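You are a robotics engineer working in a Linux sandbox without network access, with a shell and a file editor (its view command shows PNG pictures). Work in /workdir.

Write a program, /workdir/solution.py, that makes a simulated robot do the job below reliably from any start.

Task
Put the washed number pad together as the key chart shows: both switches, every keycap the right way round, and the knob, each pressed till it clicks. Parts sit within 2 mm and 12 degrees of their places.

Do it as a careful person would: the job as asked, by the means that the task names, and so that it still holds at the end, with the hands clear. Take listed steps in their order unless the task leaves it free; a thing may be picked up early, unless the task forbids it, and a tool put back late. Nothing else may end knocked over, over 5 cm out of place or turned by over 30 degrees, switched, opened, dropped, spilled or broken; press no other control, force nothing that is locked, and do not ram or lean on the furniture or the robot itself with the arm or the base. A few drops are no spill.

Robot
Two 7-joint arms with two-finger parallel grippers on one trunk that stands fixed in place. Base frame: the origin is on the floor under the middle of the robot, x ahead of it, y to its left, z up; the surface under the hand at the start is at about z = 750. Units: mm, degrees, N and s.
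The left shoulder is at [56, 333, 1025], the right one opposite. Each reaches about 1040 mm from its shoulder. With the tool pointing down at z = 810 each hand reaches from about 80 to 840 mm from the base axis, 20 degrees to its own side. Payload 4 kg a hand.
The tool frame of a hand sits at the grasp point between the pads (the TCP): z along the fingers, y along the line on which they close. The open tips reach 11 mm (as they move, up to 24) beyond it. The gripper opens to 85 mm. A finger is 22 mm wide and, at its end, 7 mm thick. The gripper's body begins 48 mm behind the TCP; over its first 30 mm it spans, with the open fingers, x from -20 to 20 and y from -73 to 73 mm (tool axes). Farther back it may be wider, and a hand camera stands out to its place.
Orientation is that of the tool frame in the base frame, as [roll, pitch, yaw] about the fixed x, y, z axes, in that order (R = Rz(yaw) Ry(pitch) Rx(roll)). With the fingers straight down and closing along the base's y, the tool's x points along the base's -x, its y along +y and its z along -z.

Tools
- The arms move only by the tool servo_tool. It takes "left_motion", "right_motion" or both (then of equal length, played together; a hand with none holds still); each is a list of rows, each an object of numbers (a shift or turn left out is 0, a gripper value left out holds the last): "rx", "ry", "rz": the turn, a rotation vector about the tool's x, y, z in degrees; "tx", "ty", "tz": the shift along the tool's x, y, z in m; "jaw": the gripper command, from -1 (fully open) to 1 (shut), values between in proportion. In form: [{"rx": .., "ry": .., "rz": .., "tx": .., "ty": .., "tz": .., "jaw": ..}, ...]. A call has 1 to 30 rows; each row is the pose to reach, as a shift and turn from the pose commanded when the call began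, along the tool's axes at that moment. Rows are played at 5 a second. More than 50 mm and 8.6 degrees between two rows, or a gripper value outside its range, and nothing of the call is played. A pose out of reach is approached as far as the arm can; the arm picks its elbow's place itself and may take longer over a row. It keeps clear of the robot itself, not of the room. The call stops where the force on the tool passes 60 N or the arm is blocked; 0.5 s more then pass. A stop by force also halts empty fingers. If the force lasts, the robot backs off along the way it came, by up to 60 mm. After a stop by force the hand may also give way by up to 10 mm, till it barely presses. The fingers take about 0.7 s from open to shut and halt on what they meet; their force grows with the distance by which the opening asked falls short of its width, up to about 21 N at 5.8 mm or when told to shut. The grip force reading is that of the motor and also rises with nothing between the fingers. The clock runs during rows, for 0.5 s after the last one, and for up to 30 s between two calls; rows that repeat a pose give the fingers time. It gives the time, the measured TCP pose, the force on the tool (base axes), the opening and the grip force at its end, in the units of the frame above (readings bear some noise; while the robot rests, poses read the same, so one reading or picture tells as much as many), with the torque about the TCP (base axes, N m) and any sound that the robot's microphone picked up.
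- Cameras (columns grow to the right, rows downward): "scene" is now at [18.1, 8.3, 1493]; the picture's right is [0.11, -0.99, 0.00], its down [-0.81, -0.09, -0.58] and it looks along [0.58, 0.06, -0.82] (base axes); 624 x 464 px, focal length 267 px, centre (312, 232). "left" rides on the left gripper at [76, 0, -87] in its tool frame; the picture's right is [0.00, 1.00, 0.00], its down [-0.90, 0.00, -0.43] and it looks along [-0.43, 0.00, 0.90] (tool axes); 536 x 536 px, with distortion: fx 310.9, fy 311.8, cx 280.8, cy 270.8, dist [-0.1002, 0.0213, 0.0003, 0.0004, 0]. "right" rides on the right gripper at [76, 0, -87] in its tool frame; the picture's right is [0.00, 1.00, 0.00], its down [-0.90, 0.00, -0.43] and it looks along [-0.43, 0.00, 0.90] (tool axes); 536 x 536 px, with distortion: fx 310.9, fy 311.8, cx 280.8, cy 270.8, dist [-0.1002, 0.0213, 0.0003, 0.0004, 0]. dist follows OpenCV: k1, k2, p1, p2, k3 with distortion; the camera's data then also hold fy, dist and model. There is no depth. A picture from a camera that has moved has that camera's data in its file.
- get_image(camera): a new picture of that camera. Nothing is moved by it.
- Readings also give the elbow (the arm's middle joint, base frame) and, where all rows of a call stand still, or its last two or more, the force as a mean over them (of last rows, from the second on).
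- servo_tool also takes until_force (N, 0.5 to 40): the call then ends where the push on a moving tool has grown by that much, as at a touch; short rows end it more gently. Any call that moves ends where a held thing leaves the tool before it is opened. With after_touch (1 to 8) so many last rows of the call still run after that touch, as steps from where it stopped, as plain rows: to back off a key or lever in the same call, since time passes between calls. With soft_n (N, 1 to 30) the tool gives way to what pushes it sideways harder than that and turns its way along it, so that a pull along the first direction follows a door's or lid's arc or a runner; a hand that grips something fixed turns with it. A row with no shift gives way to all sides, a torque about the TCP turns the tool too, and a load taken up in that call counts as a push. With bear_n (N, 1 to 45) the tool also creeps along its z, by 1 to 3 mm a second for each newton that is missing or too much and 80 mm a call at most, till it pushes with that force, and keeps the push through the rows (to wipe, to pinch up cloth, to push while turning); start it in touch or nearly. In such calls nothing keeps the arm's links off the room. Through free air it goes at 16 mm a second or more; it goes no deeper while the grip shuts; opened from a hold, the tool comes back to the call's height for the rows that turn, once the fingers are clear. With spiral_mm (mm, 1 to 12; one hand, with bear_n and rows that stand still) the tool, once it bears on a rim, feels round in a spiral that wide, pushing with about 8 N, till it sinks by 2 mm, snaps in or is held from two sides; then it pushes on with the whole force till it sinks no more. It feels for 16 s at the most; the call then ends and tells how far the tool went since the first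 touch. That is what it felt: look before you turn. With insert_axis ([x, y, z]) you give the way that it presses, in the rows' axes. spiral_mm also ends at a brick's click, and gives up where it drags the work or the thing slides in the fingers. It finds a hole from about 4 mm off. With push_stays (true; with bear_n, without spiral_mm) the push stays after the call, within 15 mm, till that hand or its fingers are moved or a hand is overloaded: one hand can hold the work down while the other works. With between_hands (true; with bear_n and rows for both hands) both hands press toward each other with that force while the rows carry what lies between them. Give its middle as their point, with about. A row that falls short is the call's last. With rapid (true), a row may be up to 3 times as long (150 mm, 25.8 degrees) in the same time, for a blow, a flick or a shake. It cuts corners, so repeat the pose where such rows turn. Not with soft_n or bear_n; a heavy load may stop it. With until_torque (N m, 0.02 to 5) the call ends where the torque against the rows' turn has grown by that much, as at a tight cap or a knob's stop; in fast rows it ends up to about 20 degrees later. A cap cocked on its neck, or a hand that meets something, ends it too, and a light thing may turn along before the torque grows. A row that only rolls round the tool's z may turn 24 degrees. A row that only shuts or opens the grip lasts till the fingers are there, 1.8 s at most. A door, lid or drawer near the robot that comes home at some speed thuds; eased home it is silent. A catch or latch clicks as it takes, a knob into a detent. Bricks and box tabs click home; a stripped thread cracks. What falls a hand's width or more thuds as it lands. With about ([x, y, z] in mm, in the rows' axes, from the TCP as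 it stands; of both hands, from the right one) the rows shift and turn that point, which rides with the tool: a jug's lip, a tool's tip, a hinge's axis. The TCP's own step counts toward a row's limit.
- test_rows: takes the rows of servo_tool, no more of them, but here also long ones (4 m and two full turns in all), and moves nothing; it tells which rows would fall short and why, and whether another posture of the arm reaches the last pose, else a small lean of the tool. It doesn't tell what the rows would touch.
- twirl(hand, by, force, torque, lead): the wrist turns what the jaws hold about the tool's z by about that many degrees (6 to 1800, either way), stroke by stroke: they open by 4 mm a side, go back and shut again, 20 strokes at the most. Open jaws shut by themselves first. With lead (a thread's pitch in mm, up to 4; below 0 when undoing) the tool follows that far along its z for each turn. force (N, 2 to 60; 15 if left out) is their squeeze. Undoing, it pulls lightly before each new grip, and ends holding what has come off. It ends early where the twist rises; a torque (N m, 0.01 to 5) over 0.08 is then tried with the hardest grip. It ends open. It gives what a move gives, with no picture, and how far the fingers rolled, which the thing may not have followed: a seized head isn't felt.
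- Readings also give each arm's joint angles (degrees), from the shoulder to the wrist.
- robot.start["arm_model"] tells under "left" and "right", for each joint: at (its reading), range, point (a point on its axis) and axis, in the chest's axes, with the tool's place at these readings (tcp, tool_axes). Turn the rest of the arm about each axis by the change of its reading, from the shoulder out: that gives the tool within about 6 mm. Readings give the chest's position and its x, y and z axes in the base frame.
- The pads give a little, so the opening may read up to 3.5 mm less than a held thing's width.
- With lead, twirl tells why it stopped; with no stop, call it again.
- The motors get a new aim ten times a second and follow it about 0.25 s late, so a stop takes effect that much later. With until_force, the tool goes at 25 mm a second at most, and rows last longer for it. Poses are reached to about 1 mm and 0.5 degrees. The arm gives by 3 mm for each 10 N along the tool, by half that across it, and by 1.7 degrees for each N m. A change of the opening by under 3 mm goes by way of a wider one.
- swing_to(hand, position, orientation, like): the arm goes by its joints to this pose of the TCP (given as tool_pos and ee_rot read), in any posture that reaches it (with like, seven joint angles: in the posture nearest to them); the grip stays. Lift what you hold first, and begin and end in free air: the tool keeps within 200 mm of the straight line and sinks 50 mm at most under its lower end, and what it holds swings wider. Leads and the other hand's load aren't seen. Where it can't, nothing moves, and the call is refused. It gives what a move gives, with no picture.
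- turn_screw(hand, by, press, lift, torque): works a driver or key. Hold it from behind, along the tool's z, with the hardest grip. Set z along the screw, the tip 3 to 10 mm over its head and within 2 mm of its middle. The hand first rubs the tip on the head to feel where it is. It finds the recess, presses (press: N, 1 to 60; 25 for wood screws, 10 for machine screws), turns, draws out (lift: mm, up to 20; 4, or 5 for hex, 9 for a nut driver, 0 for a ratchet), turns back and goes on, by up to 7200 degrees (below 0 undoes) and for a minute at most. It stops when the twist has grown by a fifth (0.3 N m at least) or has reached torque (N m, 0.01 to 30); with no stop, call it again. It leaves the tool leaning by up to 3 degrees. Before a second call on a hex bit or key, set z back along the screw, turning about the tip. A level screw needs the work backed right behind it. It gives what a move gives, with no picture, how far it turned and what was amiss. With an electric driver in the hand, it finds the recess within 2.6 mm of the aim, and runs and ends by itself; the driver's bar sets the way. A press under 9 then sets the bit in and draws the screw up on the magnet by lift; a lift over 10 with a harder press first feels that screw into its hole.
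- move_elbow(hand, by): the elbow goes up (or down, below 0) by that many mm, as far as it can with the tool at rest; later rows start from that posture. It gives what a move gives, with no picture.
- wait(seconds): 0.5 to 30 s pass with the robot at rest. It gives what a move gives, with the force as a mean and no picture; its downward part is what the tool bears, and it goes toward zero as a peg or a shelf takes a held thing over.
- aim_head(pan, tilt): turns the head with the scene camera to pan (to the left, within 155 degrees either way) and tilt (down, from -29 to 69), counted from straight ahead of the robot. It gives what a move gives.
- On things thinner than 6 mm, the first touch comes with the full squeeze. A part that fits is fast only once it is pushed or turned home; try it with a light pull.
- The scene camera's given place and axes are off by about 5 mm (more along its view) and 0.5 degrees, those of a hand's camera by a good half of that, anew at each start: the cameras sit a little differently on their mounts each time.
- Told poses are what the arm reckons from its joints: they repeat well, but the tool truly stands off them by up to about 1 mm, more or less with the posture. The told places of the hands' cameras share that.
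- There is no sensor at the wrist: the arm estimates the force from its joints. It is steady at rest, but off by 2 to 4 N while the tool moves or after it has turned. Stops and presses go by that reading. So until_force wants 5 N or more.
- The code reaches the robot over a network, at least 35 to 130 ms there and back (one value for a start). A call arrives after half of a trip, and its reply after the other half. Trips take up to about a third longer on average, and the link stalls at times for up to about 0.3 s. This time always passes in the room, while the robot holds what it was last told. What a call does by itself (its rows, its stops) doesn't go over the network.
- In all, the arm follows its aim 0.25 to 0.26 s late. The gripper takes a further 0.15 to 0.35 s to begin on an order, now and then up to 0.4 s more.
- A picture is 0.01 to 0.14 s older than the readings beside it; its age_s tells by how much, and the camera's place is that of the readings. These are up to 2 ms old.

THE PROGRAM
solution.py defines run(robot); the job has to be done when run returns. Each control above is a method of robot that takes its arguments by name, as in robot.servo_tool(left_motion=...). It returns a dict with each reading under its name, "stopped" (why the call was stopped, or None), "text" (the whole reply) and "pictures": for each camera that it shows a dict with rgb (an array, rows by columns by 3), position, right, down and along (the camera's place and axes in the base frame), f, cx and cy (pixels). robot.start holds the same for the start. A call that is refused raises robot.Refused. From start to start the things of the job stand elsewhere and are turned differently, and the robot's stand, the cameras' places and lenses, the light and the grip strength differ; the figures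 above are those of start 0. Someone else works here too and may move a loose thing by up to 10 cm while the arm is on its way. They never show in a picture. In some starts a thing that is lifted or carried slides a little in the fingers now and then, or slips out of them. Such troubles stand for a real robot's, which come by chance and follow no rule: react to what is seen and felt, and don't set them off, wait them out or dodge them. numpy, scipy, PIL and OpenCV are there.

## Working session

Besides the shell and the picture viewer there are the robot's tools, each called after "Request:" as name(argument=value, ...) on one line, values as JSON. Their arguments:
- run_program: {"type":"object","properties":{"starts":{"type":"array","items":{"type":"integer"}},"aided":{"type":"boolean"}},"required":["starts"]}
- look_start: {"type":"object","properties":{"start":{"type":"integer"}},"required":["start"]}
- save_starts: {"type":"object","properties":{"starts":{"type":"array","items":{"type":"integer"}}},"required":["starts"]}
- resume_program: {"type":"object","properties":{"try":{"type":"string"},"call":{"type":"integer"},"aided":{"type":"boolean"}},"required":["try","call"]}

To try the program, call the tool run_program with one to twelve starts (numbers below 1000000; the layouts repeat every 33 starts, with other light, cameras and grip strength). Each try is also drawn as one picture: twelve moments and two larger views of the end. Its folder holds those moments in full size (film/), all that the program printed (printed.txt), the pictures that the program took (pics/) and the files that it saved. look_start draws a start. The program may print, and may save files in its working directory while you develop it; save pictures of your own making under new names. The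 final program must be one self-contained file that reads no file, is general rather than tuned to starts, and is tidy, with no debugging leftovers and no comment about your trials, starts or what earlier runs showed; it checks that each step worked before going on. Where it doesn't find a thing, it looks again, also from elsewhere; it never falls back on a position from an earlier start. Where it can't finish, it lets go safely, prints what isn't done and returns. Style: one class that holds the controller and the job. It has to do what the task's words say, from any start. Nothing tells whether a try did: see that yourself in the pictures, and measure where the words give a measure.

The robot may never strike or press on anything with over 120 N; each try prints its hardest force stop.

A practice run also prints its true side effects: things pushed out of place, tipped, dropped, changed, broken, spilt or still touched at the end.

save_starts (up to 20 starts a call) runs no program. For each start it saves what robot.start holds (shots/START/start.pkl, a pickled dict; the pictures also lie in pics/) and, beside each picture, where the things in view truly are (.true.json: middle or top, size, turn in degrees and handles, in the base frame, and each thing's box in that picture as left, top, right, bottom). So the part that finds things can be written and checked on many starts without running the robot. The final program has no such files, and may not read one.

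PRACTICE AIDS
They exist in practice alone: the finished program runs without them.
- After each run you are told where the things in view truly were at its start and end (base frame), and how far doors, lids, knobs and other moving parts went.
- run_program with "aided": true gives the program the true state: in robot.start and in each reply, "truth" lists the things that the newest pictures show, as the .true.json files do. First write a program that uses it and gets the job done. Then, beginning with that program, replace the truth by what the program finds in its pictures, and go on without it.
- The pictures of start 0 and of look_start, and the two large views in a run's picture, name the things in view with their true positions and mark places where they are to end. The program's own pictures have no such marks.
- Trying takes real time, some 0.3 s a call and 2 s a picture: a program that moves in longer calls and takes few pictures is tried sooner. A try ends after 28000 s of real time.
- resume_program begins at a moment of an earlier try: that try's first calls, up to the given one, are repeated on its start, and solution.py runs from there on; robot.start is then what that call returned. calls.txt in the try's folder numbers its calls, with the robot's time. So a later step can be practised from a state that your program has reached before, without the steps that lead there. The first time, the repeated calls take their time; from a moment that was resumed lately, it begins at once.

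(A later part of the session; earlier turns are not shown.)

```bash
cd /workdir; cat runs/009*/say.txt | sed 's/\.0,/,/g; s/(\[642, -42, 758.0\], -72, 0), //' | cut -c1-170
```

```text
shut [536.7, -85.1, 780.3] F [2.1, 0.5, 1.2] w 13.3 21.1  
held [-0.12, 0.04, 0.08, 1.9, 0.18, -0.07] 0.28 13.3
pad [585.91, 45.72, 766.08, 0, 0, -87.35] 0.11
[ 0.3  0.3 -1. ] [611.5, 75.4, 794.9] F [-0.4, -0.3, 1.2] w 13.3 20.3  [([610, 75, 773.0], -87, 2)]
[ 0.1  0.3 -2.1] [611.5, 75.6, 793.8] F [-1.4, 1.1, 3.6] w 13.3 20.7  [([610, 75, 771.0], -87, 2)]
[-0.   0.3 -2.3] [611.5, 75.8, 793.6] F [-1.4, 1.7, 5.8] w 13.3 21.1  [([610, 76, 771.0], -87, 2)]
[-0.2  0.3 -2.6] [611.5, 76, 793.3] F [-2.7, 2.2, 8.7] w 13.3 20.6  [([610, 76, 771.0], -87, 2)]
[-0.2  0.4 -2.6] [611.6, 76, 793.3] F [-4, 3.8, 10.7] w 13.3 21.0  [([610, 76, 771.0], -87, 2)]
[-0.2  0.4 -2.6] [611.6, 76, 793.3] F [-4.8, 4.8, 13.8] w 13.3 20.7  [([610, 76, 771.0], -87, 2)]
[-0.2  0.2 -2.8] [611.3, 76.1, 793.1] F [-6.1, 5.7, 17.1] w 13.3 20.6  [([610, 76, 771.0], -87, 2)]
[-0.2  0.2 -2.9] [611.3, 76.1, 793.0] F [-5.5, 5.8, 19.7] w 13.3 21.7  [([610, 76, 771.0], -87, 2)]
[-0.4  0.3 -3.6] [611.3, 76.4, 792.3] F [-7.4, 6.3, 22.2] w 13.3 21.1  [([610, 76, 770.0], -87, 2)]
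[-0.4  0.3 -3.9] [611.3, 76.4, 792.0] F [-7.7, 7.7, 25.1] w 13.3 21.2  heard: snap [([610, 76, 769.0], -87, 2)]
open [612.5, 78.1, 791.5] F [0.4, 2.9, 1.6] w 21.1 0.2  [([611, 73, 769.0], -87, 2)]
seat [0.52, 0, -4.67, -0, 0, 0.47] 0.66
shut [519.4, 342.3, 778.4] F [-0.2, 1.1, -0.2] w 18.9 20.4  
held [-0.54, -0.23, -0.12, -0.07, 0.9, -0.42] 0.51 18.9
pad [585.93, 44.2, 766.12, 0, 0, -86.89] 0.63
[ 0.2  0.2 10.1] [639.9, 20.1, 804.3] F [-0.4, -1, 2.8] w 18.9 20.8  []
[ 0.4  0.3 10.1] [640, 20, 804.3] F [-1.3, 0, 5.9] w 18.9 20.9  []
[ 0.6  0.6 10. ] [640.4, 19.9, 804.2] F [0.2, -0.8, 8.0] w 18.9 20.6  []
[0.1 0.7 9.8] [640.5, 20.4, 804.0] F [-0.2, -0.1, 10.4] w 18.9 20.8  []
[ 1.5 -0.1  2.1] [639.9, 18.9, 796.3] F [1.2, -1.3, 2.3] w 18.9 20.9  []
[ 1.5 -0.   1.9] [639.9, 19, 796.1] F [1.1, -1.6, 4.8] w 18.9 20.5  []
[ 1.5 -0.   1.8] [639.9, 19, 796.0] F [0, -1.3, 7.7] w 18.9 20.2  []
[ 1.7 -0.2  1.6] [639.8, 18.8, 795.8] F [-0.9, -1, 10.0] w 18.9 20.5  []
[ 1.8 -0.3  1.2] [639.7, 18.7, 795.4] F [-1.3, -0.8, 11.8] w 18.9 21.1  []
[ 1.9 -0.9  0.1] [639.1, 18.5, 794.3] F [-2, 0.3, 15.3] w 18.5 20.9  heard: snap []
open [639, 18.5, 794.1] F [-0.4, 1.3, 0.7] w 21.5 0.1  []
seat [0.46, 0.47, 0.59, -0, 0, 1.45] 0.35
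shut [596, 182, 775.3] F [1, 0.1, -0.7] w 17.8 20.5  
held [-0.53, 1.48, -0.06, 0.86, -1.54, 1.74] 0.2 17.8
pad [586.1, 42.37, 765.93, 0, 0, -87.04] 0.19
minus 16 0 [0, -0.2, 15.2, -0.4, -0.3, -0.3] 17.8 -> [0.1, -1, 11.1] (-88, 0)
minus 16 0.7 [0.5, 0, 15.6, -0.1, -0, -0.0] 16.3 -> [0.1, -1, 11.1] (-86, 0)
minus 16 1.2 [1.4, -0.1, 15.8, -0.1, 0, -0.0] 16.3 -> [0.1, -1, 11.1] (-87, 0)
minus 16 1.7 [1.6, -0.5, 16.1, 0.2, 0.1, -0.1] 16.3 -> [0.1, -1, 11.1] (-87, 0)
minus 16 2.2 [1.7, -0.3, 15.2, 0, 0, 0.0] 16.3 -> [0.1, -1, 11.1] (-87, 0)
minus 16 2.8 [3.1, -0.3, 16, -0, -0, -0.0] 16.3 -> [7.3, 2.7, 11.1] (-88, 44)
press [613.1, 52.3, 806.4] F [-3.5, 6, 30.6] w 0.0 15.5  [([616, 45, 776.0], -89, 43)]
up [608.9, 53.4, 811.2] F [-0.8, 1.1, 1.2] w 0.0 15.4  [([615, 46, 777.0], -88, 45)]
shut [420.3, 195.4, 775.2] F [-1.5, -0.4, 1.1] w 17.8 20.5  
held [-0.26, 1.08, 0.33, 7.56, -3.4, 1.12] 0.5 17.8
pad [586.22, 41.98, 765.92, 0, 0, -87.35] 0.19
four 16 0 [-0.4, 1.1, 15.1, 0, 0, -0.0] 17.8 -> [-0.1, -1.2, 13.1] (-56, 2)
four 16 0.7 [0.5, 0.4, 16.2, 0.1, 0, -0.1] 22.6 -> [-0.1, -1.2, 13.1] (-141, 2)
four 16 1.2 [-0.2, 1.7, 16.8, 0, 0, 0.0] 22.6 -> [-8.8, 5.2, 11.1] (-178, 32)
press [576, 63.9, 806.4] F [0.6, -3.6, 27.6] w 0.0 15.1  [([578, 76, 778.0], -150, 49)]
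up [568.9, 76, 812.7] F [-0.4, 1.3, 0.2] w 0.0 14.9  [([565, 109, 758.0], 159, 98)]
shut [420.2, 133.5, 776.3] F [-0.9, 0.3, 0.7] w 17.0 20.8  
held [-0.67, 1.48, 0.48, 11.69, -0.73, 0.35] 0.61 17.0
pad [586.02, 41.82, 765.77, 0, 0, -87.02] 0.34
seven 13 0 [-0.3, 0.8, 12.7, 0.3, -0, 0.0] 17.0 -> [-0.4, -0.8, 11.2] (-87, 0)
seven 13 0.7 [-0.6, -0.6, 12.9, 0, 0, 0.0] 16.3 -> [-0.4, -0.8, 11.2] (-87, 0)
seven 13 1.2 [-0.6, -0.1, 12.9, 0, -0, -0.5] 16.3 -> [-0.4, -0.8, 11.2] (-88, 0)
seven 13 1.7 [-1.1, 0.9, 12.8, 0, -0.5, 0.0] 15.9 -> [-0.4, -0.8, 11.2] (-83, 0)
seven 13 2.2 [-2.3, 0.5, 12.7, 0, 0, 0.0] 16.3 -> [-7.3, 0.5, 11.2] (-87, 45)
press [575.2, 28.2, 803.8] F [-3, 0, 23.9] w 0.0 15.7  [([575, 40, 776.0], -87, 31)]
up [573.1, 34.5, 814.4] F [-2.8, 0.3, 1.5] w 0.0 16.0  [([574, 39, 777.0], -87, 45)]
shut [648.2, 169.4, 775.8] F [-1.6, -0.8, 1.2] w 17.8 20.7  
held [-0.6, 1.01, 0.13, 2.55, -1.61, 1.52] 0.15 17.8
pad [586.59, 42.23, 765.26, 0, 0, -86.76] 0.52
divide 10 0 [-0.5, 0.9, 9.6, -0.1, 0.1, -0.1] 17.8 -> [-0.2, -1.4, 11.7] (-86, 0)
divide 10 0.7 [-0, -0.9, 9.5, 0, 0, 0.0] 16.3 -> [-0.2, -1.4, 11.7] (-87, 0)
divide 10 1.2 [-1, -0.4, 10.9, 0, 0.1, -0.1] 16.3 -> [-0.2, -1.4, 12.7] (-90, 3)
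divide 10 1.7 [-1.9, -0.1, 10.4, 0, 0, 0.0] 16.3 -> [-0.2, -1.4, 12.7] (-88, 1)
divide 10 2.2 [-1.7, -1.5, 10.4, -0.3, 0.3, 0.1] 16.3 -> [-0.2, -1.4, 11.7] (-86, 0)
divide 10 2.8 [-1.5, -1.4, 10, -0.1, -0, -0.0] 16.3 -> [-0.2, -1.4, 11.7] (-83, 0)
divide 10 3.5 [-1.8, -1.8, 10.3, -0.1, -0, -0.0] 16.3 -> [-0.2, -1.4, 11.7] (-85, 0)
press [537.2, 28, 805.0] F [-7.6, 4.9, 33.1] w 0.0 10.8  [([536, 29, 776.0], -90, 5)]
up [536.2, 31.6, 812.2] F [1.1, -0.3, 0.7] w 0.0 17.3  [([535, 30, 777.0], -90, 0)]
shut [458.5, 168.6, 775.4] F [-0.9, 0.3, 0.5] w 17.8 21.0  
held [-0.33, 0.9, 0.26, 6.78, -1.72, 1.71] 0.57 17.8
pad [586.5, 41.65, 765.61, 0, 0, -87.24] 0.42
six 16 0 [0.5, 0.1, 16.1, -0.3, -0, 0.1] 17.8 -> [2.1, -1.9, 13.4] (-158, 21)
press [535.6, 57.3, 805.0] F [-5, 5.4, 31.8] w 0.0 11.5  [([534, 57, 776.0], 180, 5)]
up [534.2, 59.6, 812.3] F [-0.1, 0, -0.1] w 0.0 17.2  [([534, 58, 777.0], -180, 0)]
```

```bash
cd /workdir && ls && ls src dev runs && cat src/p1_geom.py
```

```text
dev
pics
runs
shots
solution.py
src
start0
v
dev:
caps0.pkl
e1.py
e2.py
e3.py
exp_base.py
fit0.py
fit1.py
geo.py
he0.npy
he1.npy
leg.pkl
lib0.py
mos.py
pad0.pkl
summ.py
summ2.py
t1.py
t10.py
t2.py
t3.py
t4.py
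t5.py
t6.py
t7.py
t8.py
t9.py

runs:
003_start12
004_start0
005_start0
006_start0
007_start0
008_start0
008_start10
008_start15
008_start2
009_start0

src:
p1_geom.py
p2_fit.py
"""Puts the number pad together: two switches, seventeen keycaps, one knob.

Lengths are in mm, angles in degrees, and poses are 4 x 4 matrices in the base frame.
"""
from functools import lru_cache
from types import SimpleNamespace

import cv2
import numpy as np
from scipy.optimize import linear_sum_assignment
from scipy.spatial.transform import Rotation

TABLE = 750.0           # height of the table
PLATE = 16.0            # height of the pad's plate over the table
PAD_SIZE = (92.0, 136.0)
PITCH = 19.05

# The key chart: column and row of each key, counted from the back left.
CHART = {"Num": (0, 0), "/": (1, 0), "*": (2, 0), "-": (3, 0),
         "7": (0, 1), "8": (1, 1), "9": (2, 1), "+": (3, 1.5),
         "4": (0, 2), "5": (1, 2), "6": (2, 2),
         "1": (0, 3), "2": (1, 3), "3": (2, 3), "Enter": (3, 3.5),
         "0": (0.5, 4), ".": (2, 4)}
# Places on the plate, in the pad's frame: x to its right, y to its back.
SITES = {key: ((col - 1.5) * PITCH, 25.4 - row * PITCH) for key, (col, row) in CHART.items()}
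SITES["knob"] = (26.5, 52.1)

# The legends as pen strokes: pen width, then the strokes' points in tenths of a mm.
LEGENDS = {
    "0": (1.2, "0,52 -17,43 -22,14 -16,-14 0,-21 15,-13 21,14 17,42 0,52"),
    "1": (1.2, "-19,41 3,51 3,-20|-20,-20 24,-21"),
    "2": (1.2, "-21,38 -10,50 10,50 20,39 16,22 -14,-4 -23,-19 23,-20"),
    "3": (1.2, "-22,40 -9,51 11,49 20,37 8,18 -5,16|4,18 18,4 21,-7 10,-18 -11,-19 -24,-8"),
    "4": (1.2, "13,-22 14,52 4,49 -29,-3 27,-3"),
    "5": (1.2, "19,52 -18,52 -20,18 2,24 17,19 23,0 14,-16 -6,-20 -22,-9"),
    "6": (1.2, "18,43 9,50 -5,51 -19,41 -23,15 -17,-12 -6,-20 9,-19 19,-9 20,12 9,21 -4,20 -20,14"),
    "7": (1.2, "-24,51 23,50 -1,9 -9,-21"),
    "8": (1.2, "-6,17 -19,29 -18,45 0,52 18,45 19,30 7,17 -8,18 -22,3 -19,-15 0,-22 19,-15 22,3 7,18"),
    "9": (1.2, "-19,-12 -10,-19 5,-19 17,-9 21,15 16,42 6,50 -10,50 -21,40 -21,19 -10,10 3,11 19,18"),
    ".": (1.4, "0,3 -5,1 -7,-4 -5,-10 0,-12 5,-10 7,-4 5,1 0,3 0,-4"),
    "/": (1.4, "7,53 -7,-22"),
    "-": (1.4, "-23,17 23,17|-23,12 23,12"),
    "+": (1.6, "-30,21 30,21|0,51 0,-9"),
    "*": (1.3, "0,51 0,30|-17,38 0,31 17,38|-12,17 0,33 12,17"),
    "Num": (0.7, "-57,-4 -56,32 -31,-5 -30,30|-16,22 -16,-2 4,-2 3,22|19,-4 18,20 54,20 54,-4|36,18 36,-4"),
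    "Enter": (0.8, "-36,25 -57,26 -56,-2 -37,-3|-55,11 -40,11|-23,-4 -24,17 -6,17 -6,-3|7,25 9,-5"
                   "|35,-4 24,-1 20,16 34,18 37,9 22,5|50,-3 48,17 57,17"),
}


# ---------------------------------------------------------------- poses

def pose(shift=(0, 0, 0), turn=(0, 0, 0)):
    """A pose from a shift and a rotation vector."""
    m = np.eye(4)
    m[:3, :3] = cv2.Rodrigues(np.radians(np.asarray(turn, float)))[0]
    m[:3, 3] = shift
    return m


def flat(x, y, z, yaw=0.0):
    return pose((x, y, z), (0, 0, yaw))


def inv(m):
    out = np.eye(4)
    out[:3, :3] = m[:3, :3].T
    out[:3, 3] = -m[:3, :3].T @ m[:3, 3]
    return out


def apply(m, points):
    return np.asarray(points, float) @ m[:3, :3].T + m[:3, 3]


def turn_of(m):
    return Rotation.from_matrix(m[:3, :3]).as_rotvec(degrees=True)


def yaw_of(m):
    return float(np.degrees(np.arctan2(m[1, 0] - m[0, 1], m[0, 0] + m[1, 1])))


def lean_of(m):
    return float(np.degrees(np.arccos(np.clip(m[2, 2], -1, 1))))


def wrap(angle, period=360.0):
    return (angle + period / 2) % period - period / 2


def raised(m, dz):
    return pose((0, 0, dz)) @ m


def apart(a, b):
    """Level distance between two poses."""
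    return float(np.hypot(*(a[:2, 3] - b[:2, 3])))


DOWN = np.diag([-1.0, 1.0, -1.0, 1.0])     # fingers down, hand camera toward -x


def hand_pose(x, y, z, yaw=0.0, tilt=0.0):
    """Fingers down; yaw is the way the hand camera faces, and tilt leans the fingers that way."""
    return flat(x, y, z, yaw) @ DOWN @ pose(turn=(0, -tilt, 0))


# ---------------------------------------------------------------- shapes
# A solid is a list of faces, (corners, shade), in the order of painting. Faces of one shade
# have one colour, which is taken from the picture. A model is a list of solids.

def rect(w, d, z, x=0.0, y=0.0):
    return np.array([[x - w / 2, y - d / 2, z], [x + w / 2, y - d / 2, z],
                     [x + w / 2, y + d / 2, z], [x - w / 2, y + d / 2, z]])


def ring(r, z, n=24, x=0.0, y=0.0):
    a = (np.arange(n) + 0.5) * 2 * np.pi / n
    return np.stack([x + r * np.cos(a), y + r * np.sin(a), np.full(n, z)], 1)


def walls(low, high, shade, shades=4):
    n = len(low)
    return [(np.array([low[i], low[(i + 1) % n], high[(i + 1) % n], high[i]]), f"{shade}{i * shades // n}")
            for i in range(n)]


def subdivided(corners, step=12.0):
    """Long edges need points in between, as the lens bends them."""
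    return np.vstack([np.linspace(a, b, int(np.linalg.norm(b - a) // step) + 1, endpoint=False)
                      for a, b in zip(corners, np.roll(corners, -1, 0))])


def placed(solid, m):
    return [(apply(m, corners), shade) for corners, shade in solid]


def size_of(kind):
    if kind == "switch":
        return 15.2, 15.2, 15.1
    if kind == "knob":
        return 19.2, 19.2, 15.5
    return 18.1 + PITCH * (kind == "0"), 18.1 + PITCH * (kind in ("+", "Enter")), 10.2


def legend(key, z):
    width, strokes = LEGENDS[key]
    ink = np.zeros((321, 321), np.uint8)
    for stroke in strokes.split("|"):
        points = np.array([p.split(",") for p in stroke.split()], np.int32)
        cv2.polylines(ink, [points * 2 + 160], False, 1, int(width * 20) - 2)
    outlines, nesting = cv2.findContours(ink, cv2.RETR_CCOMP, cv2.CHAIN_APPROX_NONE)
    faces = [(rect(9.7, 1.15, z, 0, -5.2), "ink")]
    for outline, (_, _, _, parent) in sorted(zip(outlines, nesting[0]), key=lambda o: o[1][3]):
        outline = cv2.approxPolyDP(outline, 1.5, True)
        if cv2.contourArea(outline, True) < 0:
            outline = outline[::-1]
        faces.append((np.c_[(outline[:, 0] - 160) / 20, np.full(len(outline), z)], "ink" if parent < 0 else "top"))
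    return faces


@lru_cache(maxsize=None)
def solid_of(kind, sunk=False):
    """A part, with its origin in the middle of its underside."""
    w, d, h = size_of(kind)
    if kind == "knob":
        rim, top = ring(w / 2, h - 0.8), ring(w / 2 - 1, h)
        return walls(ring(w / 2, 0), rim, "side", 6) + walls(rim, top, "rim", 6) + [(top, "top")]
    if kind == "switch":
        roof, slider = rect(11.6, 11.6, 10.3), rect(7.3, 6.1, 11.6)
        faces = [] if sunk else walls(rect(12.5, 12.5, 0), rect(13.6, 13.6, 5), "foot")
        faces += walls(rect(w, d, 5), rect(w, d, 5.8), "housing") + [(rect(w, d, 5.8), "roof")]
        faces += walls(rect(14.5, 14.5, 5.8), roof, "housing") + [(roof, "roof")]
        faces += walls(rect(7.3, 6.1, 10.3), slider, "stem", 1) + [(slider, "slider")]
        arms = ((4.2, 1.5), (1.5, 4.2))
        for arm in arms:
            faces += walls(rect(*arm, 11.6), rect(*arm, h), "stem", 1)
        return faces + [(rect(*arm, h), "slider") for arm in arms]
    top = rect(w - 2.8, d - 2.8, h)
    return walls(rect(w, d, 0), top, "side") + [(top, "top")] + legend(kind, h)


@lru_cache(maxsize=None)
def case_solid():
    """The pad's case, with its origin in the middle of the plate."""
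    w, d = PAD_SIZE[0] - 0.6, PAD_SIZE[1] - 0.8
    edge, top = rect(w, d, -1), rect(w - 2, d - 2, 0)
    faces = walls(rect(w, d, -PLATE), edge, "case", 2) + walls(edge, top, "bevel", 1) + [(top, "plate")]
    faces = [(subdivided(corners), shade) for corners, shade in faces]
    faces += [(rect(13.9, 13.9, 0, *SITES[key]), "hole") for key in CHART]
    faces += [(ring(1.2, 0, 12, x, 44), "lamp") for x in (-36, -29, -22)]
    return faces + [(rect(43, 10, 0, -18, 54.5), "skip")]


@lru_cache(maxsize=None)
def shaft_solid():
    nut, tip = ring(5.5, 1, 6), ring(2.95, 10, 16)
    faces = walls(ring(5.5, 0, 6), nut, "nut", 1) + [(nut, "nut")] + walls(ring(2.95, 1, 16), tip, "shaft", 2)
    return placed(faces + [(tip, "shaft")], flat(*SITES["knob"], 0))


def tip_of(opening):
    """How far the fingertips reach beyond the TCP."""
    return np.sqrt(57.15 ** 2 - (opening / 2 - 5.8) ** 2) - 32.75
```

```bash
cd /workdir && cat src/p2_fit.py && cat dev/exp_base.py
```

```text
# ---------------------------------------------------------------- fitting models to pictures

def lens_of(picture):
    return (picture["f"], picture.get("fy", picture["f"]), picture["cx"], picture["cy"],
            *picture.get("dist", np.zeros(5))[:4], *picture["rgb"].shape[:2])


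def camera_of(picture):
    m = np.eye(4)
    u, _, v = np.linalg.svd(np.array([picture["right"], picture["down"], picture["along"]]).T)
    m[:3, :3], m[:3, 3] = u @ v, picture["position"]
    return m


def pixels(lens, points):
    """Where points, given in the camera's frame, show in its picture."""
    fx, fy, cx, cy, k1, k2, p1, p2 = lens[:8]
    depth = np.maximum(points[..., 2], 1.0)
    x, y = np.clip(points[..., 0] / depth, -3, 3), np.clip(points[..., 1] / depth, -3, 3)
    r = x * x + y * y
    k = 1 + k1 * r + k2 * r * r
    return np.stack([(x * k + 2 * p1 * x * y + p2 * (r + 2 * x * x)) * fx + cx,
                     (y * k + 2 * p2 * x * y + p1 * (r + 2 * y * y)) * fy + cy], -1)


@lru_cache(maxsize=None)
def rays(lens):
    fx, fy, cx, cy, *dist, rows, cols = lens
    grid = np.dstack(np.meshgrid(np.arange(cols), np.arange(rows))).astype(float).reshape(-1, 1, 2)
    matrix = np.array([[fx, 0, cx], [0, fy, cy], [0, 0, 1]])
    plane = cv2.undistortPointsIter(grid, matrix, np.array(dist), None, None, (3, 20, 1e-9))
    return np.dstack([plane.reshape(rows, cols, 2), np.ones((rows, cols))]).astype(np.float32)


def sample(view, points, image=None):
    """The picture's values at a grid of points in the base frame."""
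    at = pixels(view.lens, apply(inv(view.camera), points)).astype(np.float32)
    return cv2.remap(view.rgb if image is None else image, at[..., 0], at[..., 1], cv2.INTER_LINEAR)


def render(lens, model, seen, tile, fine):
    """Paints a model at the pose `seen` in the camera's frame.

    Gives the window of the picture, each shade's share of its pixels, and the shades' names.
    """
    eye = inv(seen)[:2, 3]
    order = model[:1] + sorted(model[1:], key=lambda s: -np.hypot(*(s[-1][0].mean(0)[:2] - eye)))
    faces = [face for solid in order for face in solid]
    at = pixels(lens, apply(seen, np.vstack([corners for corners, _ in faces])))
    full = np.array(lens[:7:-1])
    low, high = np.clip(at.min(0) - 5, 0, full - 1).astype(int), np.clip(at.max(0) + 6, 0, full).astype(int)
    w, h = np.clip(-((low - high) // tile), 1, full // tile) * tile
    low = np.clip((low + high - (w, h)) // 2, 0, full - (w, h))
    at = np.round(((at - low + 0.5) * fine - 0.5) * 16).astype(np.int32)
    canvas, shades, first = np.zeros((h * fine, w * fine), np.uint8), {"ground": 0, "skip": 1}, 0
    for corners, shade in faces:
        outline = at[first:first + len(corners)]
        first += len(corners)
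        if cv2.contourArea(outline, True) < 0:
            cv2.fillPoly(canvas, [outline], shades.setdefault(shade, len(shades)), cv2.LINE_8, 4)
    n = len(shades)
    bins = np.arange(h * w, dtype=np.int32).reshape(h, 1, w, 1) * n + canvas.reshape(h, fine, w, fine)
    share = np.bincount(bins.ravel(), minlength=h * w * n).reshape(h, w, n).astype(np.float32) / fine ** 2
    return np.s_[low[1]:low[1] + h, low[0]:low[0] + w], share, list(shades)


def tiled(image, tile):
    h, w = image.shape[:2]
    return image.reshape(h // tile, tile, w // tile, tile, -1).swapaxes(1, 2).reshape(h * w // tile ** 2, tile ** 2, -1)


def coloured(share, colours, tile):
    h, w = share.shape[:2]
    return (tiled(share, tile) @ colours).reshape(h // tile, w // tile, tile, tile, 3).swapaxes(1, 2).reshape(h, w, 3)


def colours_of(share, image, weight, tile):
    """The colour of each shade, overall and tile by tile, so that shadows do no harm."""
    a = tiled(share, tile)
    weighted = (a * tiled(weight, tile)).swapaxes(1, 2)
    normal, moment, eye = weighted @ a, weighted @ tiled(image, tile), np.eye(a.shape[2])
    overall = np.linalg.solve(normal.sum(0) + 0.1 * eye, moment.sum(0) + 0.1 * image.mean((0, 1)))
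    return overall, np.linalg.solve(normal + 0.5 * eye, moment + 0.5 * overall).astype(np.float32)


def fit(view, model, guess, slack, blurs=(2, 1.5, 1, 0, 0, 0), tile=16, fine=6, level=8.0):
    """Moves a model till it looks like the picture.

    slack: how far the guess may be off, along and about its own axes. level: the height in the
    model at which most of its edges are. Gives the pose, the shades' colours, the share of the
    model that is in view, and the misfit: the share of the picture's edges left unexplained.
    """
    step, prior = np.zeros(6), 1 / np.square(np.maximum(slack, 1e-3))
    for blur in blurs:
        seen = inv(view.camera) @ guess @ pose(step[:3], step[3:])
        window, share, shades = render(view.lens, model, seen, tile, fine)
        image = cv2.GaussianBlur(view.rgb[window], (0, 0), blur) if blur else view.rgb[window]
        share = cv2.GaussianBlur(share, (0, 0), np.hypot(blur, 0.8))
        free = view.free[window] * np.clip(1 - 10 * share[..., 1], 0, 1)
        error = image - coloured(share, colours_of(share, image, free, tile)[1], tile)
        weight = free / (1 + cv2.GaussianBlur((error ** 2).mean(2) * free, (0, 0), 1.5) / 18 ** 2)
        overall, colours = colours_of(share, image, weight, tile)
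        error = image - coloured(share, colours, tile)
        ray, eye = rays(view.lens)[window], inv(seen)[:3, 3]
        way = ray @ seen[:3, :3]
        middle = apply(seen, (0, 0, level))[2]
        depth = np.clip((level - eye[2]) / np.minimum(way[..., 2:], -0.01), middle - 60, middle + 60)
        if seen[2, 2] > -0.4:
            depth[:] = middle
        point, slope = eye + way * depth, 0
        for axis in (0, 1):
            flow = (seen[axis, :3] - ray[..., axis:axis + 1] * seen[2, :3]) * view.lens[axis] / np.maximum(depth, 20)
            flow = np.dstack([flow, np.radians(np.cross(point, flow))]).astype(np.float32)
            slope = slope - coloured(np.gradient(share, axis=1 - axis), colours, tile)[..., None] * flow[:, :, None]
        weighted = (slope * weight[..., None, None]).reshape(-1, 6).T.astype(float) / 30 ** 2
        step += np.linalg.solve(weighted @ slope.reshape(-1, 6) + np.diag(prior), weighted @ error.ravel() - prior * step)
    body = 1 - share[..., 0]
    near = cv2.dilate(body, np.ones((5, 5))) * free
    plain = image - coloured(share[..., :1] * 0 + 1, colours_of(share[..., :1] * 0 + 1, image, near, tile)[1], tile)
    misfit = ((error ** 2).sum(2) * near).sum() / (((plain ** 2).sum(2) * near).sum() + 1e-6) if near.sum() > 20 else 1.0
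    return SimpleNamespace(pose=guess @ pose(step[:3], step[3:]), misfit=float(misfit), colours=dict(zip(shades, overall)),
                           shown=float((body * view.free[window]).sum() / (body.sum() + 1e-6)),
                           dbg=(image, image - error, free))

import pickle
class X:
    def __init__(s, robot, mount):
        s.r = robot; s.st = robot.start; s.log = []; s.mount=mount; s.h='left'; s.cam=None
    def tool(s):
        m=np.eye(4); m[:3,:3]=Rotation.from_euler('xyz', s.st[s.h+'_ee_rot'], degrees=True).as_matrix(); m[:3,3]=s.st[s.h+'_tool_pos']; return m
    def move(s, T, w=None, step=40, hold=0, **kw):
        while True:
            d=inv(s.tool())@T; rv=turn_of(d); d=d[:3,3]
            n = int(max(1, np.ceil(np.linalg.norm(d)/step), np.ceil(np.linalg.norm(rv)/8)))
            rows = []
            for i in list(range(1, n+1)) + [n]*hold:
                a = i/n
                row = dict(zip(['tx','ty','tz','rx','ry','rz'], map(float, list(d*a/1000)+list(rv*a))))
                if w is not None: row['jaw'] = float(np.clip(1-2*w/85, -1, 1))
                rows.append(row)
            s.rel(rows[:30], **kw)
            if len(rows) <= 30 or s.st['stopped']: return s.st
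    def rel(s, rows, **kw):
        s.st = s.r.servo_tool(**{s.h+'_motion': rows}, **kw); return s.st
    def jaw(s, w):
        return s.rel([{'jaw': float(np.clip(1-2*w/85, -1, 1))}])
    def pic(s, tag=''):
        r = s.r.get_image(camera=s.h); p=dict(r['pictures'][s.h]); s.truth=r.get('truth')
        s.log.append(dict(pic=p,cam=s.h,tag=tag,truth=s.truth,st={k: v for k, v in s.st.items() if k != 'pictures'}))
        v=SimpleNamespace(rgb=p['rgb'].astype(np.float32),lens=lens_of(p),camera=s.tool()@s.mount)
        w=s.st[s.h+'_width']/2; t=tip_of(2*w); free=np.ones((536,536),np.float32)
        for g in (1,-1):
            P=[(x,g*y,z) for x in(-12,12) for y,z in((w-1,t+1),(w+9,t+1),(w-1,t-60),(w+45,t-45))]
            cv2.fillConvexPoly(free,cv2.convexHull(pixels(v.lens,apply(inv(s.mount),P)).astype(np.int32)),0)
        free[390:]=0; v.free=free
        return v
    def out(s,*a): open('say.txt','a').write(' '.join(str(np.round(x,2).tolist()) if isinstance(x,(np.ndarray,float)) else str(x) for x in a)+'\n')
    def tr(s,n):
        return [(t['centre'],t['yaw'],t['tilt']) for t in s.st.get('truth',[]) if t['name'].startswith(n)]
    def say(s, t='', n=None):
        st = s.st; h=s.h
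        s.out(t, st[h+'_tool_pos'], 'F', st[h+'_wrist_force'], 'w', st[h+'_width'], st[h+'_finger_force'], st['stopped'] or '', *[l for l in st['text'].split('\n') if not l.startswith(('left_','right_','chest','head','time_s','left joints','right joints'))], s.tr(n) if n else '')
    def save(s):
        pickle.dump(s.log, open('log.pkl', 'wb'))
def six(m): return np.r_[m[:3,3],turn_of(m)]
def pad_model(switches,caps={}):
    m=[case_solid(),shaft_solid()]
    for k in switches:
        sol=placed(solid_of('switch',True),flat(*SITES[k],-5))
        if k in caps: sol=sol+[(c,k+sh) for c,sh in placed(solid_of(k),flat(*SITES[k],caps[k]))]
        m.append(sol)
    return m
MOUNT0=np.array([[-0.0002478761856125295, -0.9001890405517655, -0.43549928797632786, 77.62077116183063], [0.9999949000783099, -0.0016097995969408141, 0.0027583260555242785, 0.5342363456543576], [-0.0031840814637036402, -0.4354963832407218, 0.9001848486891361, -89.7501353979754], [0.0, 0.0, 0.0, 1.0]])
```

```bash
cd /workdir && cat dev/e3.py && cat dev/geo.py dev/mos.py dev/t10.py dev/lib0.py
```

```text
def run(robot):
    x = X(robot,MOUNT0)
    x.h='right'; x.move(hand_pose(330,-450,1080,-30)); x.h='left'
    sw=[k for k in CHART if k not in('Num','Enter')]; caps={}
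    PAD=flat(585.7,45.5,766.3,-87.3)
    def pick(key,P,yaw,z):
        x.move(hand_pose(*P[:2,3],825,yaw),w=32,hold=3)
        f=fit(x.pic('hover'),[solid_of(key)],P,(5,5,0,0,0,10*(key!='knob'))); P=f.pose
        G=hand_pose(*P[:2,3],750+z+24.4,yaw)
        x.move(raised(G,8)); x.move(raised(G,3)); x.move(G)
        x.jaw(0); x.say('shut'); held=inv(x.tool())@P; held[1,3]=0
        x.move(raised(G,40)); return held
    def over(key,site,held,z=20):
        nonlocal PAD
        x.move(PAD@flat(*SITES[site],z)@inv(held),step=25); v=x.pic('held')
        f=fit(v,[solid_of(key)],x.tool()@held,(2,2,.2,1,1,1)); x.out('held',six(inv(x.tool()@held)@f.pose),f.misfit,x.st['left_width']); held=inv(x.tool())@f.pose
        m=pad_model(sw,caps); m.append([(c,'skip') for c,_ in placed(solid_of(key),inv(PAD)@f.pose)])
        f=fit(v,m,PAD,(3,3,2,0,0,2),tile=24,fine=3,level=3); PAD=f.pose; x.out('pad',six(PAD),f.misfit)
        return held,PAD@flat(*SITES[site],0)
    def push(S,held,name,n=14):
        for k in range(n):
            x.rel([dict(tz=.002)]*3); x.say(str(six(inv(S)@x.tool()@held)[:3].round(1)),name)
            if x.st['left_wrist_force'][2]>35 or 'heard' in x.st['text']: break
    x.move(hand_pose(560,100,850,0))
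    for key,site,P,yaw,z,z0,name in [('switch','Num',flat(536.3,-85.3,750.4,-88),2,5,1,'loose'),('knob','knob',flat(519,342.2,750.4,-87),3,4,11,'zz')]:
        held=pick(key,P,yaw,z); held,S=over(key,site,held)
        for z in (z0+7,z0+3,z0): x.move(raised(S,z)@inv(held))
        push(S,held,name,22); x.pic('in')
        x.jaw(22); x.say('open',name); x.move(raised(S,35)@inv(held)); v=x.pic('done')
        f=fit(v,[solid_of(key,True)],raised(S,-5 if key=='switch' else 2),(.2,.2,4,0,0,1)); x.out('seat',six(inv(S)@f.pose),f.misfit)
    sw.append('Num')
    for key,name,P,site,H,dr in [('-','minus',flat(596,181,750.4,-80),'/',16,(1,0)),('4','four',flat(420,195,750.4,-82),'4',16,(0,1)),('7','seven',flat(420,134,750.4,-76),'6',13,(-1,0)),('/','divide',flat(647,169,750.4,-57),'.',10,(-.7,-.7)),('6','six',flat(458,168,750.4,-75),'0',16,(.7,-.7))]:
        held=pick(key,P,yaw_of(P)+90,1); held,S=over(key,site,held)
        for off in (0,.7,1.2,1.7,2.2,2.8,3.5):
            O=S@flat(dr[0]*off,dr[1]*off,0)
            for z in (H+3,H): x.move(raised(O,z)@inv(held))
            rel=six(inv(S)@x.tool()@held).round(1); w=x.st['left_width']
            x.jaw(24); t=x.tr(name)[0]; x.out(name,H,off,rel,w,'->',apply(inv(S),t[0]).round(1),t[1:])
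            if t[2]>4 or t[0][2]>780: x.pic('bad'); break
            G=S@hand_pose(0,0,11+24.4,90)
            x.move(G); x.jaw(0); held=inv(x.tool())@raised(S,7.3); held[1,3]=0
            x.move(raised(G,14))
        x.jaw(24); x.move(S@hand_pose(0,0,55,90)); x.jaw(0); x.move(S@hand_pose(0,0,47,90))
        x.rel([dict(tz=.002*i) for i in range(1,14)]); x.say('press',name)
        x.move(S@hand_pose(0,0,65,90)); x.say('up',name)
    x.save()
import numpy as np, cv2, pickle
from scipy.spatial.transform import Rotation as Rot
K=np.array([[310.9,0,280.8],[0,311.8,270.8],[0,0,1]]); D=np.array([-0.1002,0.0213,0.0003,0.0004,0])
def camR(p):
    R=np.array([p['right'],p['down'],p['along']]).T
    u,_,v=np.linalg.svd(R); return u@v
def proj(p,P):
    q=(np.asarray(P,float)-p['position'])@camR(p)
    x,y=q[...,0]/q[...,2],q[...,1]/q[...,2]
    if 'dist' in p:
        r=x*x+y*y; k=1+D[0]*r+D[1]*r*r
        x,y=x*k+2*D[2]*x*y+D[3]*(r+2*x*x), y*k+D[2]*(r+2*y*y)+2*D[3]*x*y
    return np.stack([x*p['f']+p['cx'],y*p.get('fy',p['f'])+p['cy']],-1)
def crop(p,P,r,S=640):
    u,v=proj(p,P)
    M=np.array([[-2*r/S,0,u+r],[0,-2*r/S,v+r]])
    return cv2.warpAffine(p['rgb'][...,::-1].copy(),M,(S,S),flags=cv2.INTER_CUBIC|cv2.WARP_INVERSE_MAP)
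def mosaic(ims,cols,f='/workdir/v/a.png'):
    ims=[np.dstack([i]*3) if i.ndim==2 else i for i in ims]
    H=max(i.shape[0] for i in ims);W=max(i.shape[1] for i in ims)
    ims=[cv2.copyMakeBorder(np.ascontiguousarray(np.clip(i,0,255).astype(np.uint8)),0,H-i.shape[0],0,W-i.shape[1],0) for i in ims]
    while len(ims)%cols: ims.append(ims[0]*0)
    cv2.imwrite(f,np.vstack([np.hstack(ims[i:i+cols]) for i in range(0,len(ims),cols)]))
def gam(i,g=0.6): return (255*(i/255.)**g).astype(np.uint8)
import cv2,numpy as np,sys
# usage: mos.py cols scale files...
cols=int(sys.argv[1]); sc=float(sys.argv[2])
ims=[]
for f in sys.argv[3:]:
    i=cv2.imread(f)
    if 'scene' not in f and i.shape[:2]==(536,536): i=i[::-1,::-1]
    i=cv2.resize(i,None,fx=sc,fy=sc,interpolation=cv2.INTER_CUBIC if sc>1 else cv2.INTER_AREA)
    cv2.putText(i,f.split('/')[-1],(3,14),0,0.5,(0,255,255))
    ims.append(i)
H=max(i.shape[0] for i in ims);W=max(i.shape[1] for i in ims)
ims=[cv2.copyMakeBorder(i,0,H-i.shape[0],0,W-i.shape[1],0) for i in ims]
while len(ims)%cols: ims.append(ims[0]*0)
cv2.imwrite('/workdir/v/a.png',np.vstack([np.hstack(ims[i:i+cols]) for i in range(0,len(ims),cols)]))
from geo import *
import sys,glob
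L=pickle.load(open(glob.glob(f'../runs/{sys.argv[1]}*/log.pkl')[0],'rb'))
ims=[]
for i in eval(sys.argv[2]):
    l=L[i]; im=cv2.resize(gam(l['pic']['rgb'][250:400,205:355][::-1,::-1,::-1],.7),None,fx=float(sys.argv[3]),fy=float(sys.argv[3]),interpolation=cv2.INTER_CUBIC); cv2.putText(im,f"{i} {l['tag']}",(3,14),0,0.5,(0,255,255)); ims.append(im)
mosaic(ims,int(sys.argv[4]))
import numpy as np, pickle, time
from scipy.spatial.transform import Rotation as Rot

def down(yaw, tilt=0):
    return Rot.from_euler('z', yaw, degrees=True).as_matrix() @ np.diag([-1., 1., -1.]) @ Rot.from_euler('y', tilt, degrees=True).as_matrix()

class X:
    def __init__(s, robot):
        s.r = robot; s.st = robot.start; s.log = []
    def pose(s, h):
        return np.array(s.st[h+'_tool_pos']), Rot.from_euler('xyz', s.st[h+'_ee_rot'], degrees=True).as_matrix()
    def move(s, h, p=None, R=None, w=None, step=40, hold=0, **kw):
        while True:
            p0, R0 = s.pose(h)
            p = p0 if p is None else np.array(p, float)
            R = R0 if R is None else R
            d = R0.T @ (p - p0); rv = Rot.from_matrix(R0.T @ R).as_rotvec(degrees=True)
            n = int(max(1, np.ceil(np.linalg.norm(d)/step), np.ceil(np.linalg.norm(rv)/8)))
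            rows = []
            for i in list(range(1, n+1)) + [n]*hold:
                a = i/n
                row = dict(zip(['tx','ty','tz','rx','ry','rz'], map(float, list(d*a/1000)+list(rv*a))))
                if w is not None: row['jaw'] = float(np.clip(1-2*w/85, -1, 1))
                rows.append(row)
            s.st = s.r.servo_tool(**{h+'_motion': rows[:30]}, **kw)
            if len(rows) <= 30 or s.st['stopped']: return s.st
    def rel(s, h, rows, **kw):
        s.st = s.r.servo_tool(**{h+'_motion': rows}, **kw); return s.st
    def jaw(s, h, w):
        return s.rel(h, [{'jaw': float(np.clip(1-2*w/85, -1, 1))}])
    def pic(s, c, tag=''):
        r = s.r.get_image(camera=c)
        d = {k: v for k, v in r.items() if k != 'pictures'}
        d['pic'] = dict(r['pictures'][c]); d['cam'] = c; d['tag'] = tag
        d['st'] = {k: v for k, v in s.st.items() if k != 'pictures'}
        s.log.append(d); return d
    def say(s, h, t=''):
        st = s.st
        open('say.txt','a').write(' '.join(map(str,(t, st['time_s'], st[h+'_tool_pos'], st[h+'_ee_rot'], 'F', st[h+'_wrist_force'], 'w', st[h+'_width'], st[h+'_finger_force'], st['stopped'], [l for l in st['text'].split('\n') if not l.startswith(('left_','right_','chest','head','time_s','left joints','right joints'))])))+'\n')
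    def save(s):
        pickle.dump(s.log, open('log.pkl', 'wb'))
```

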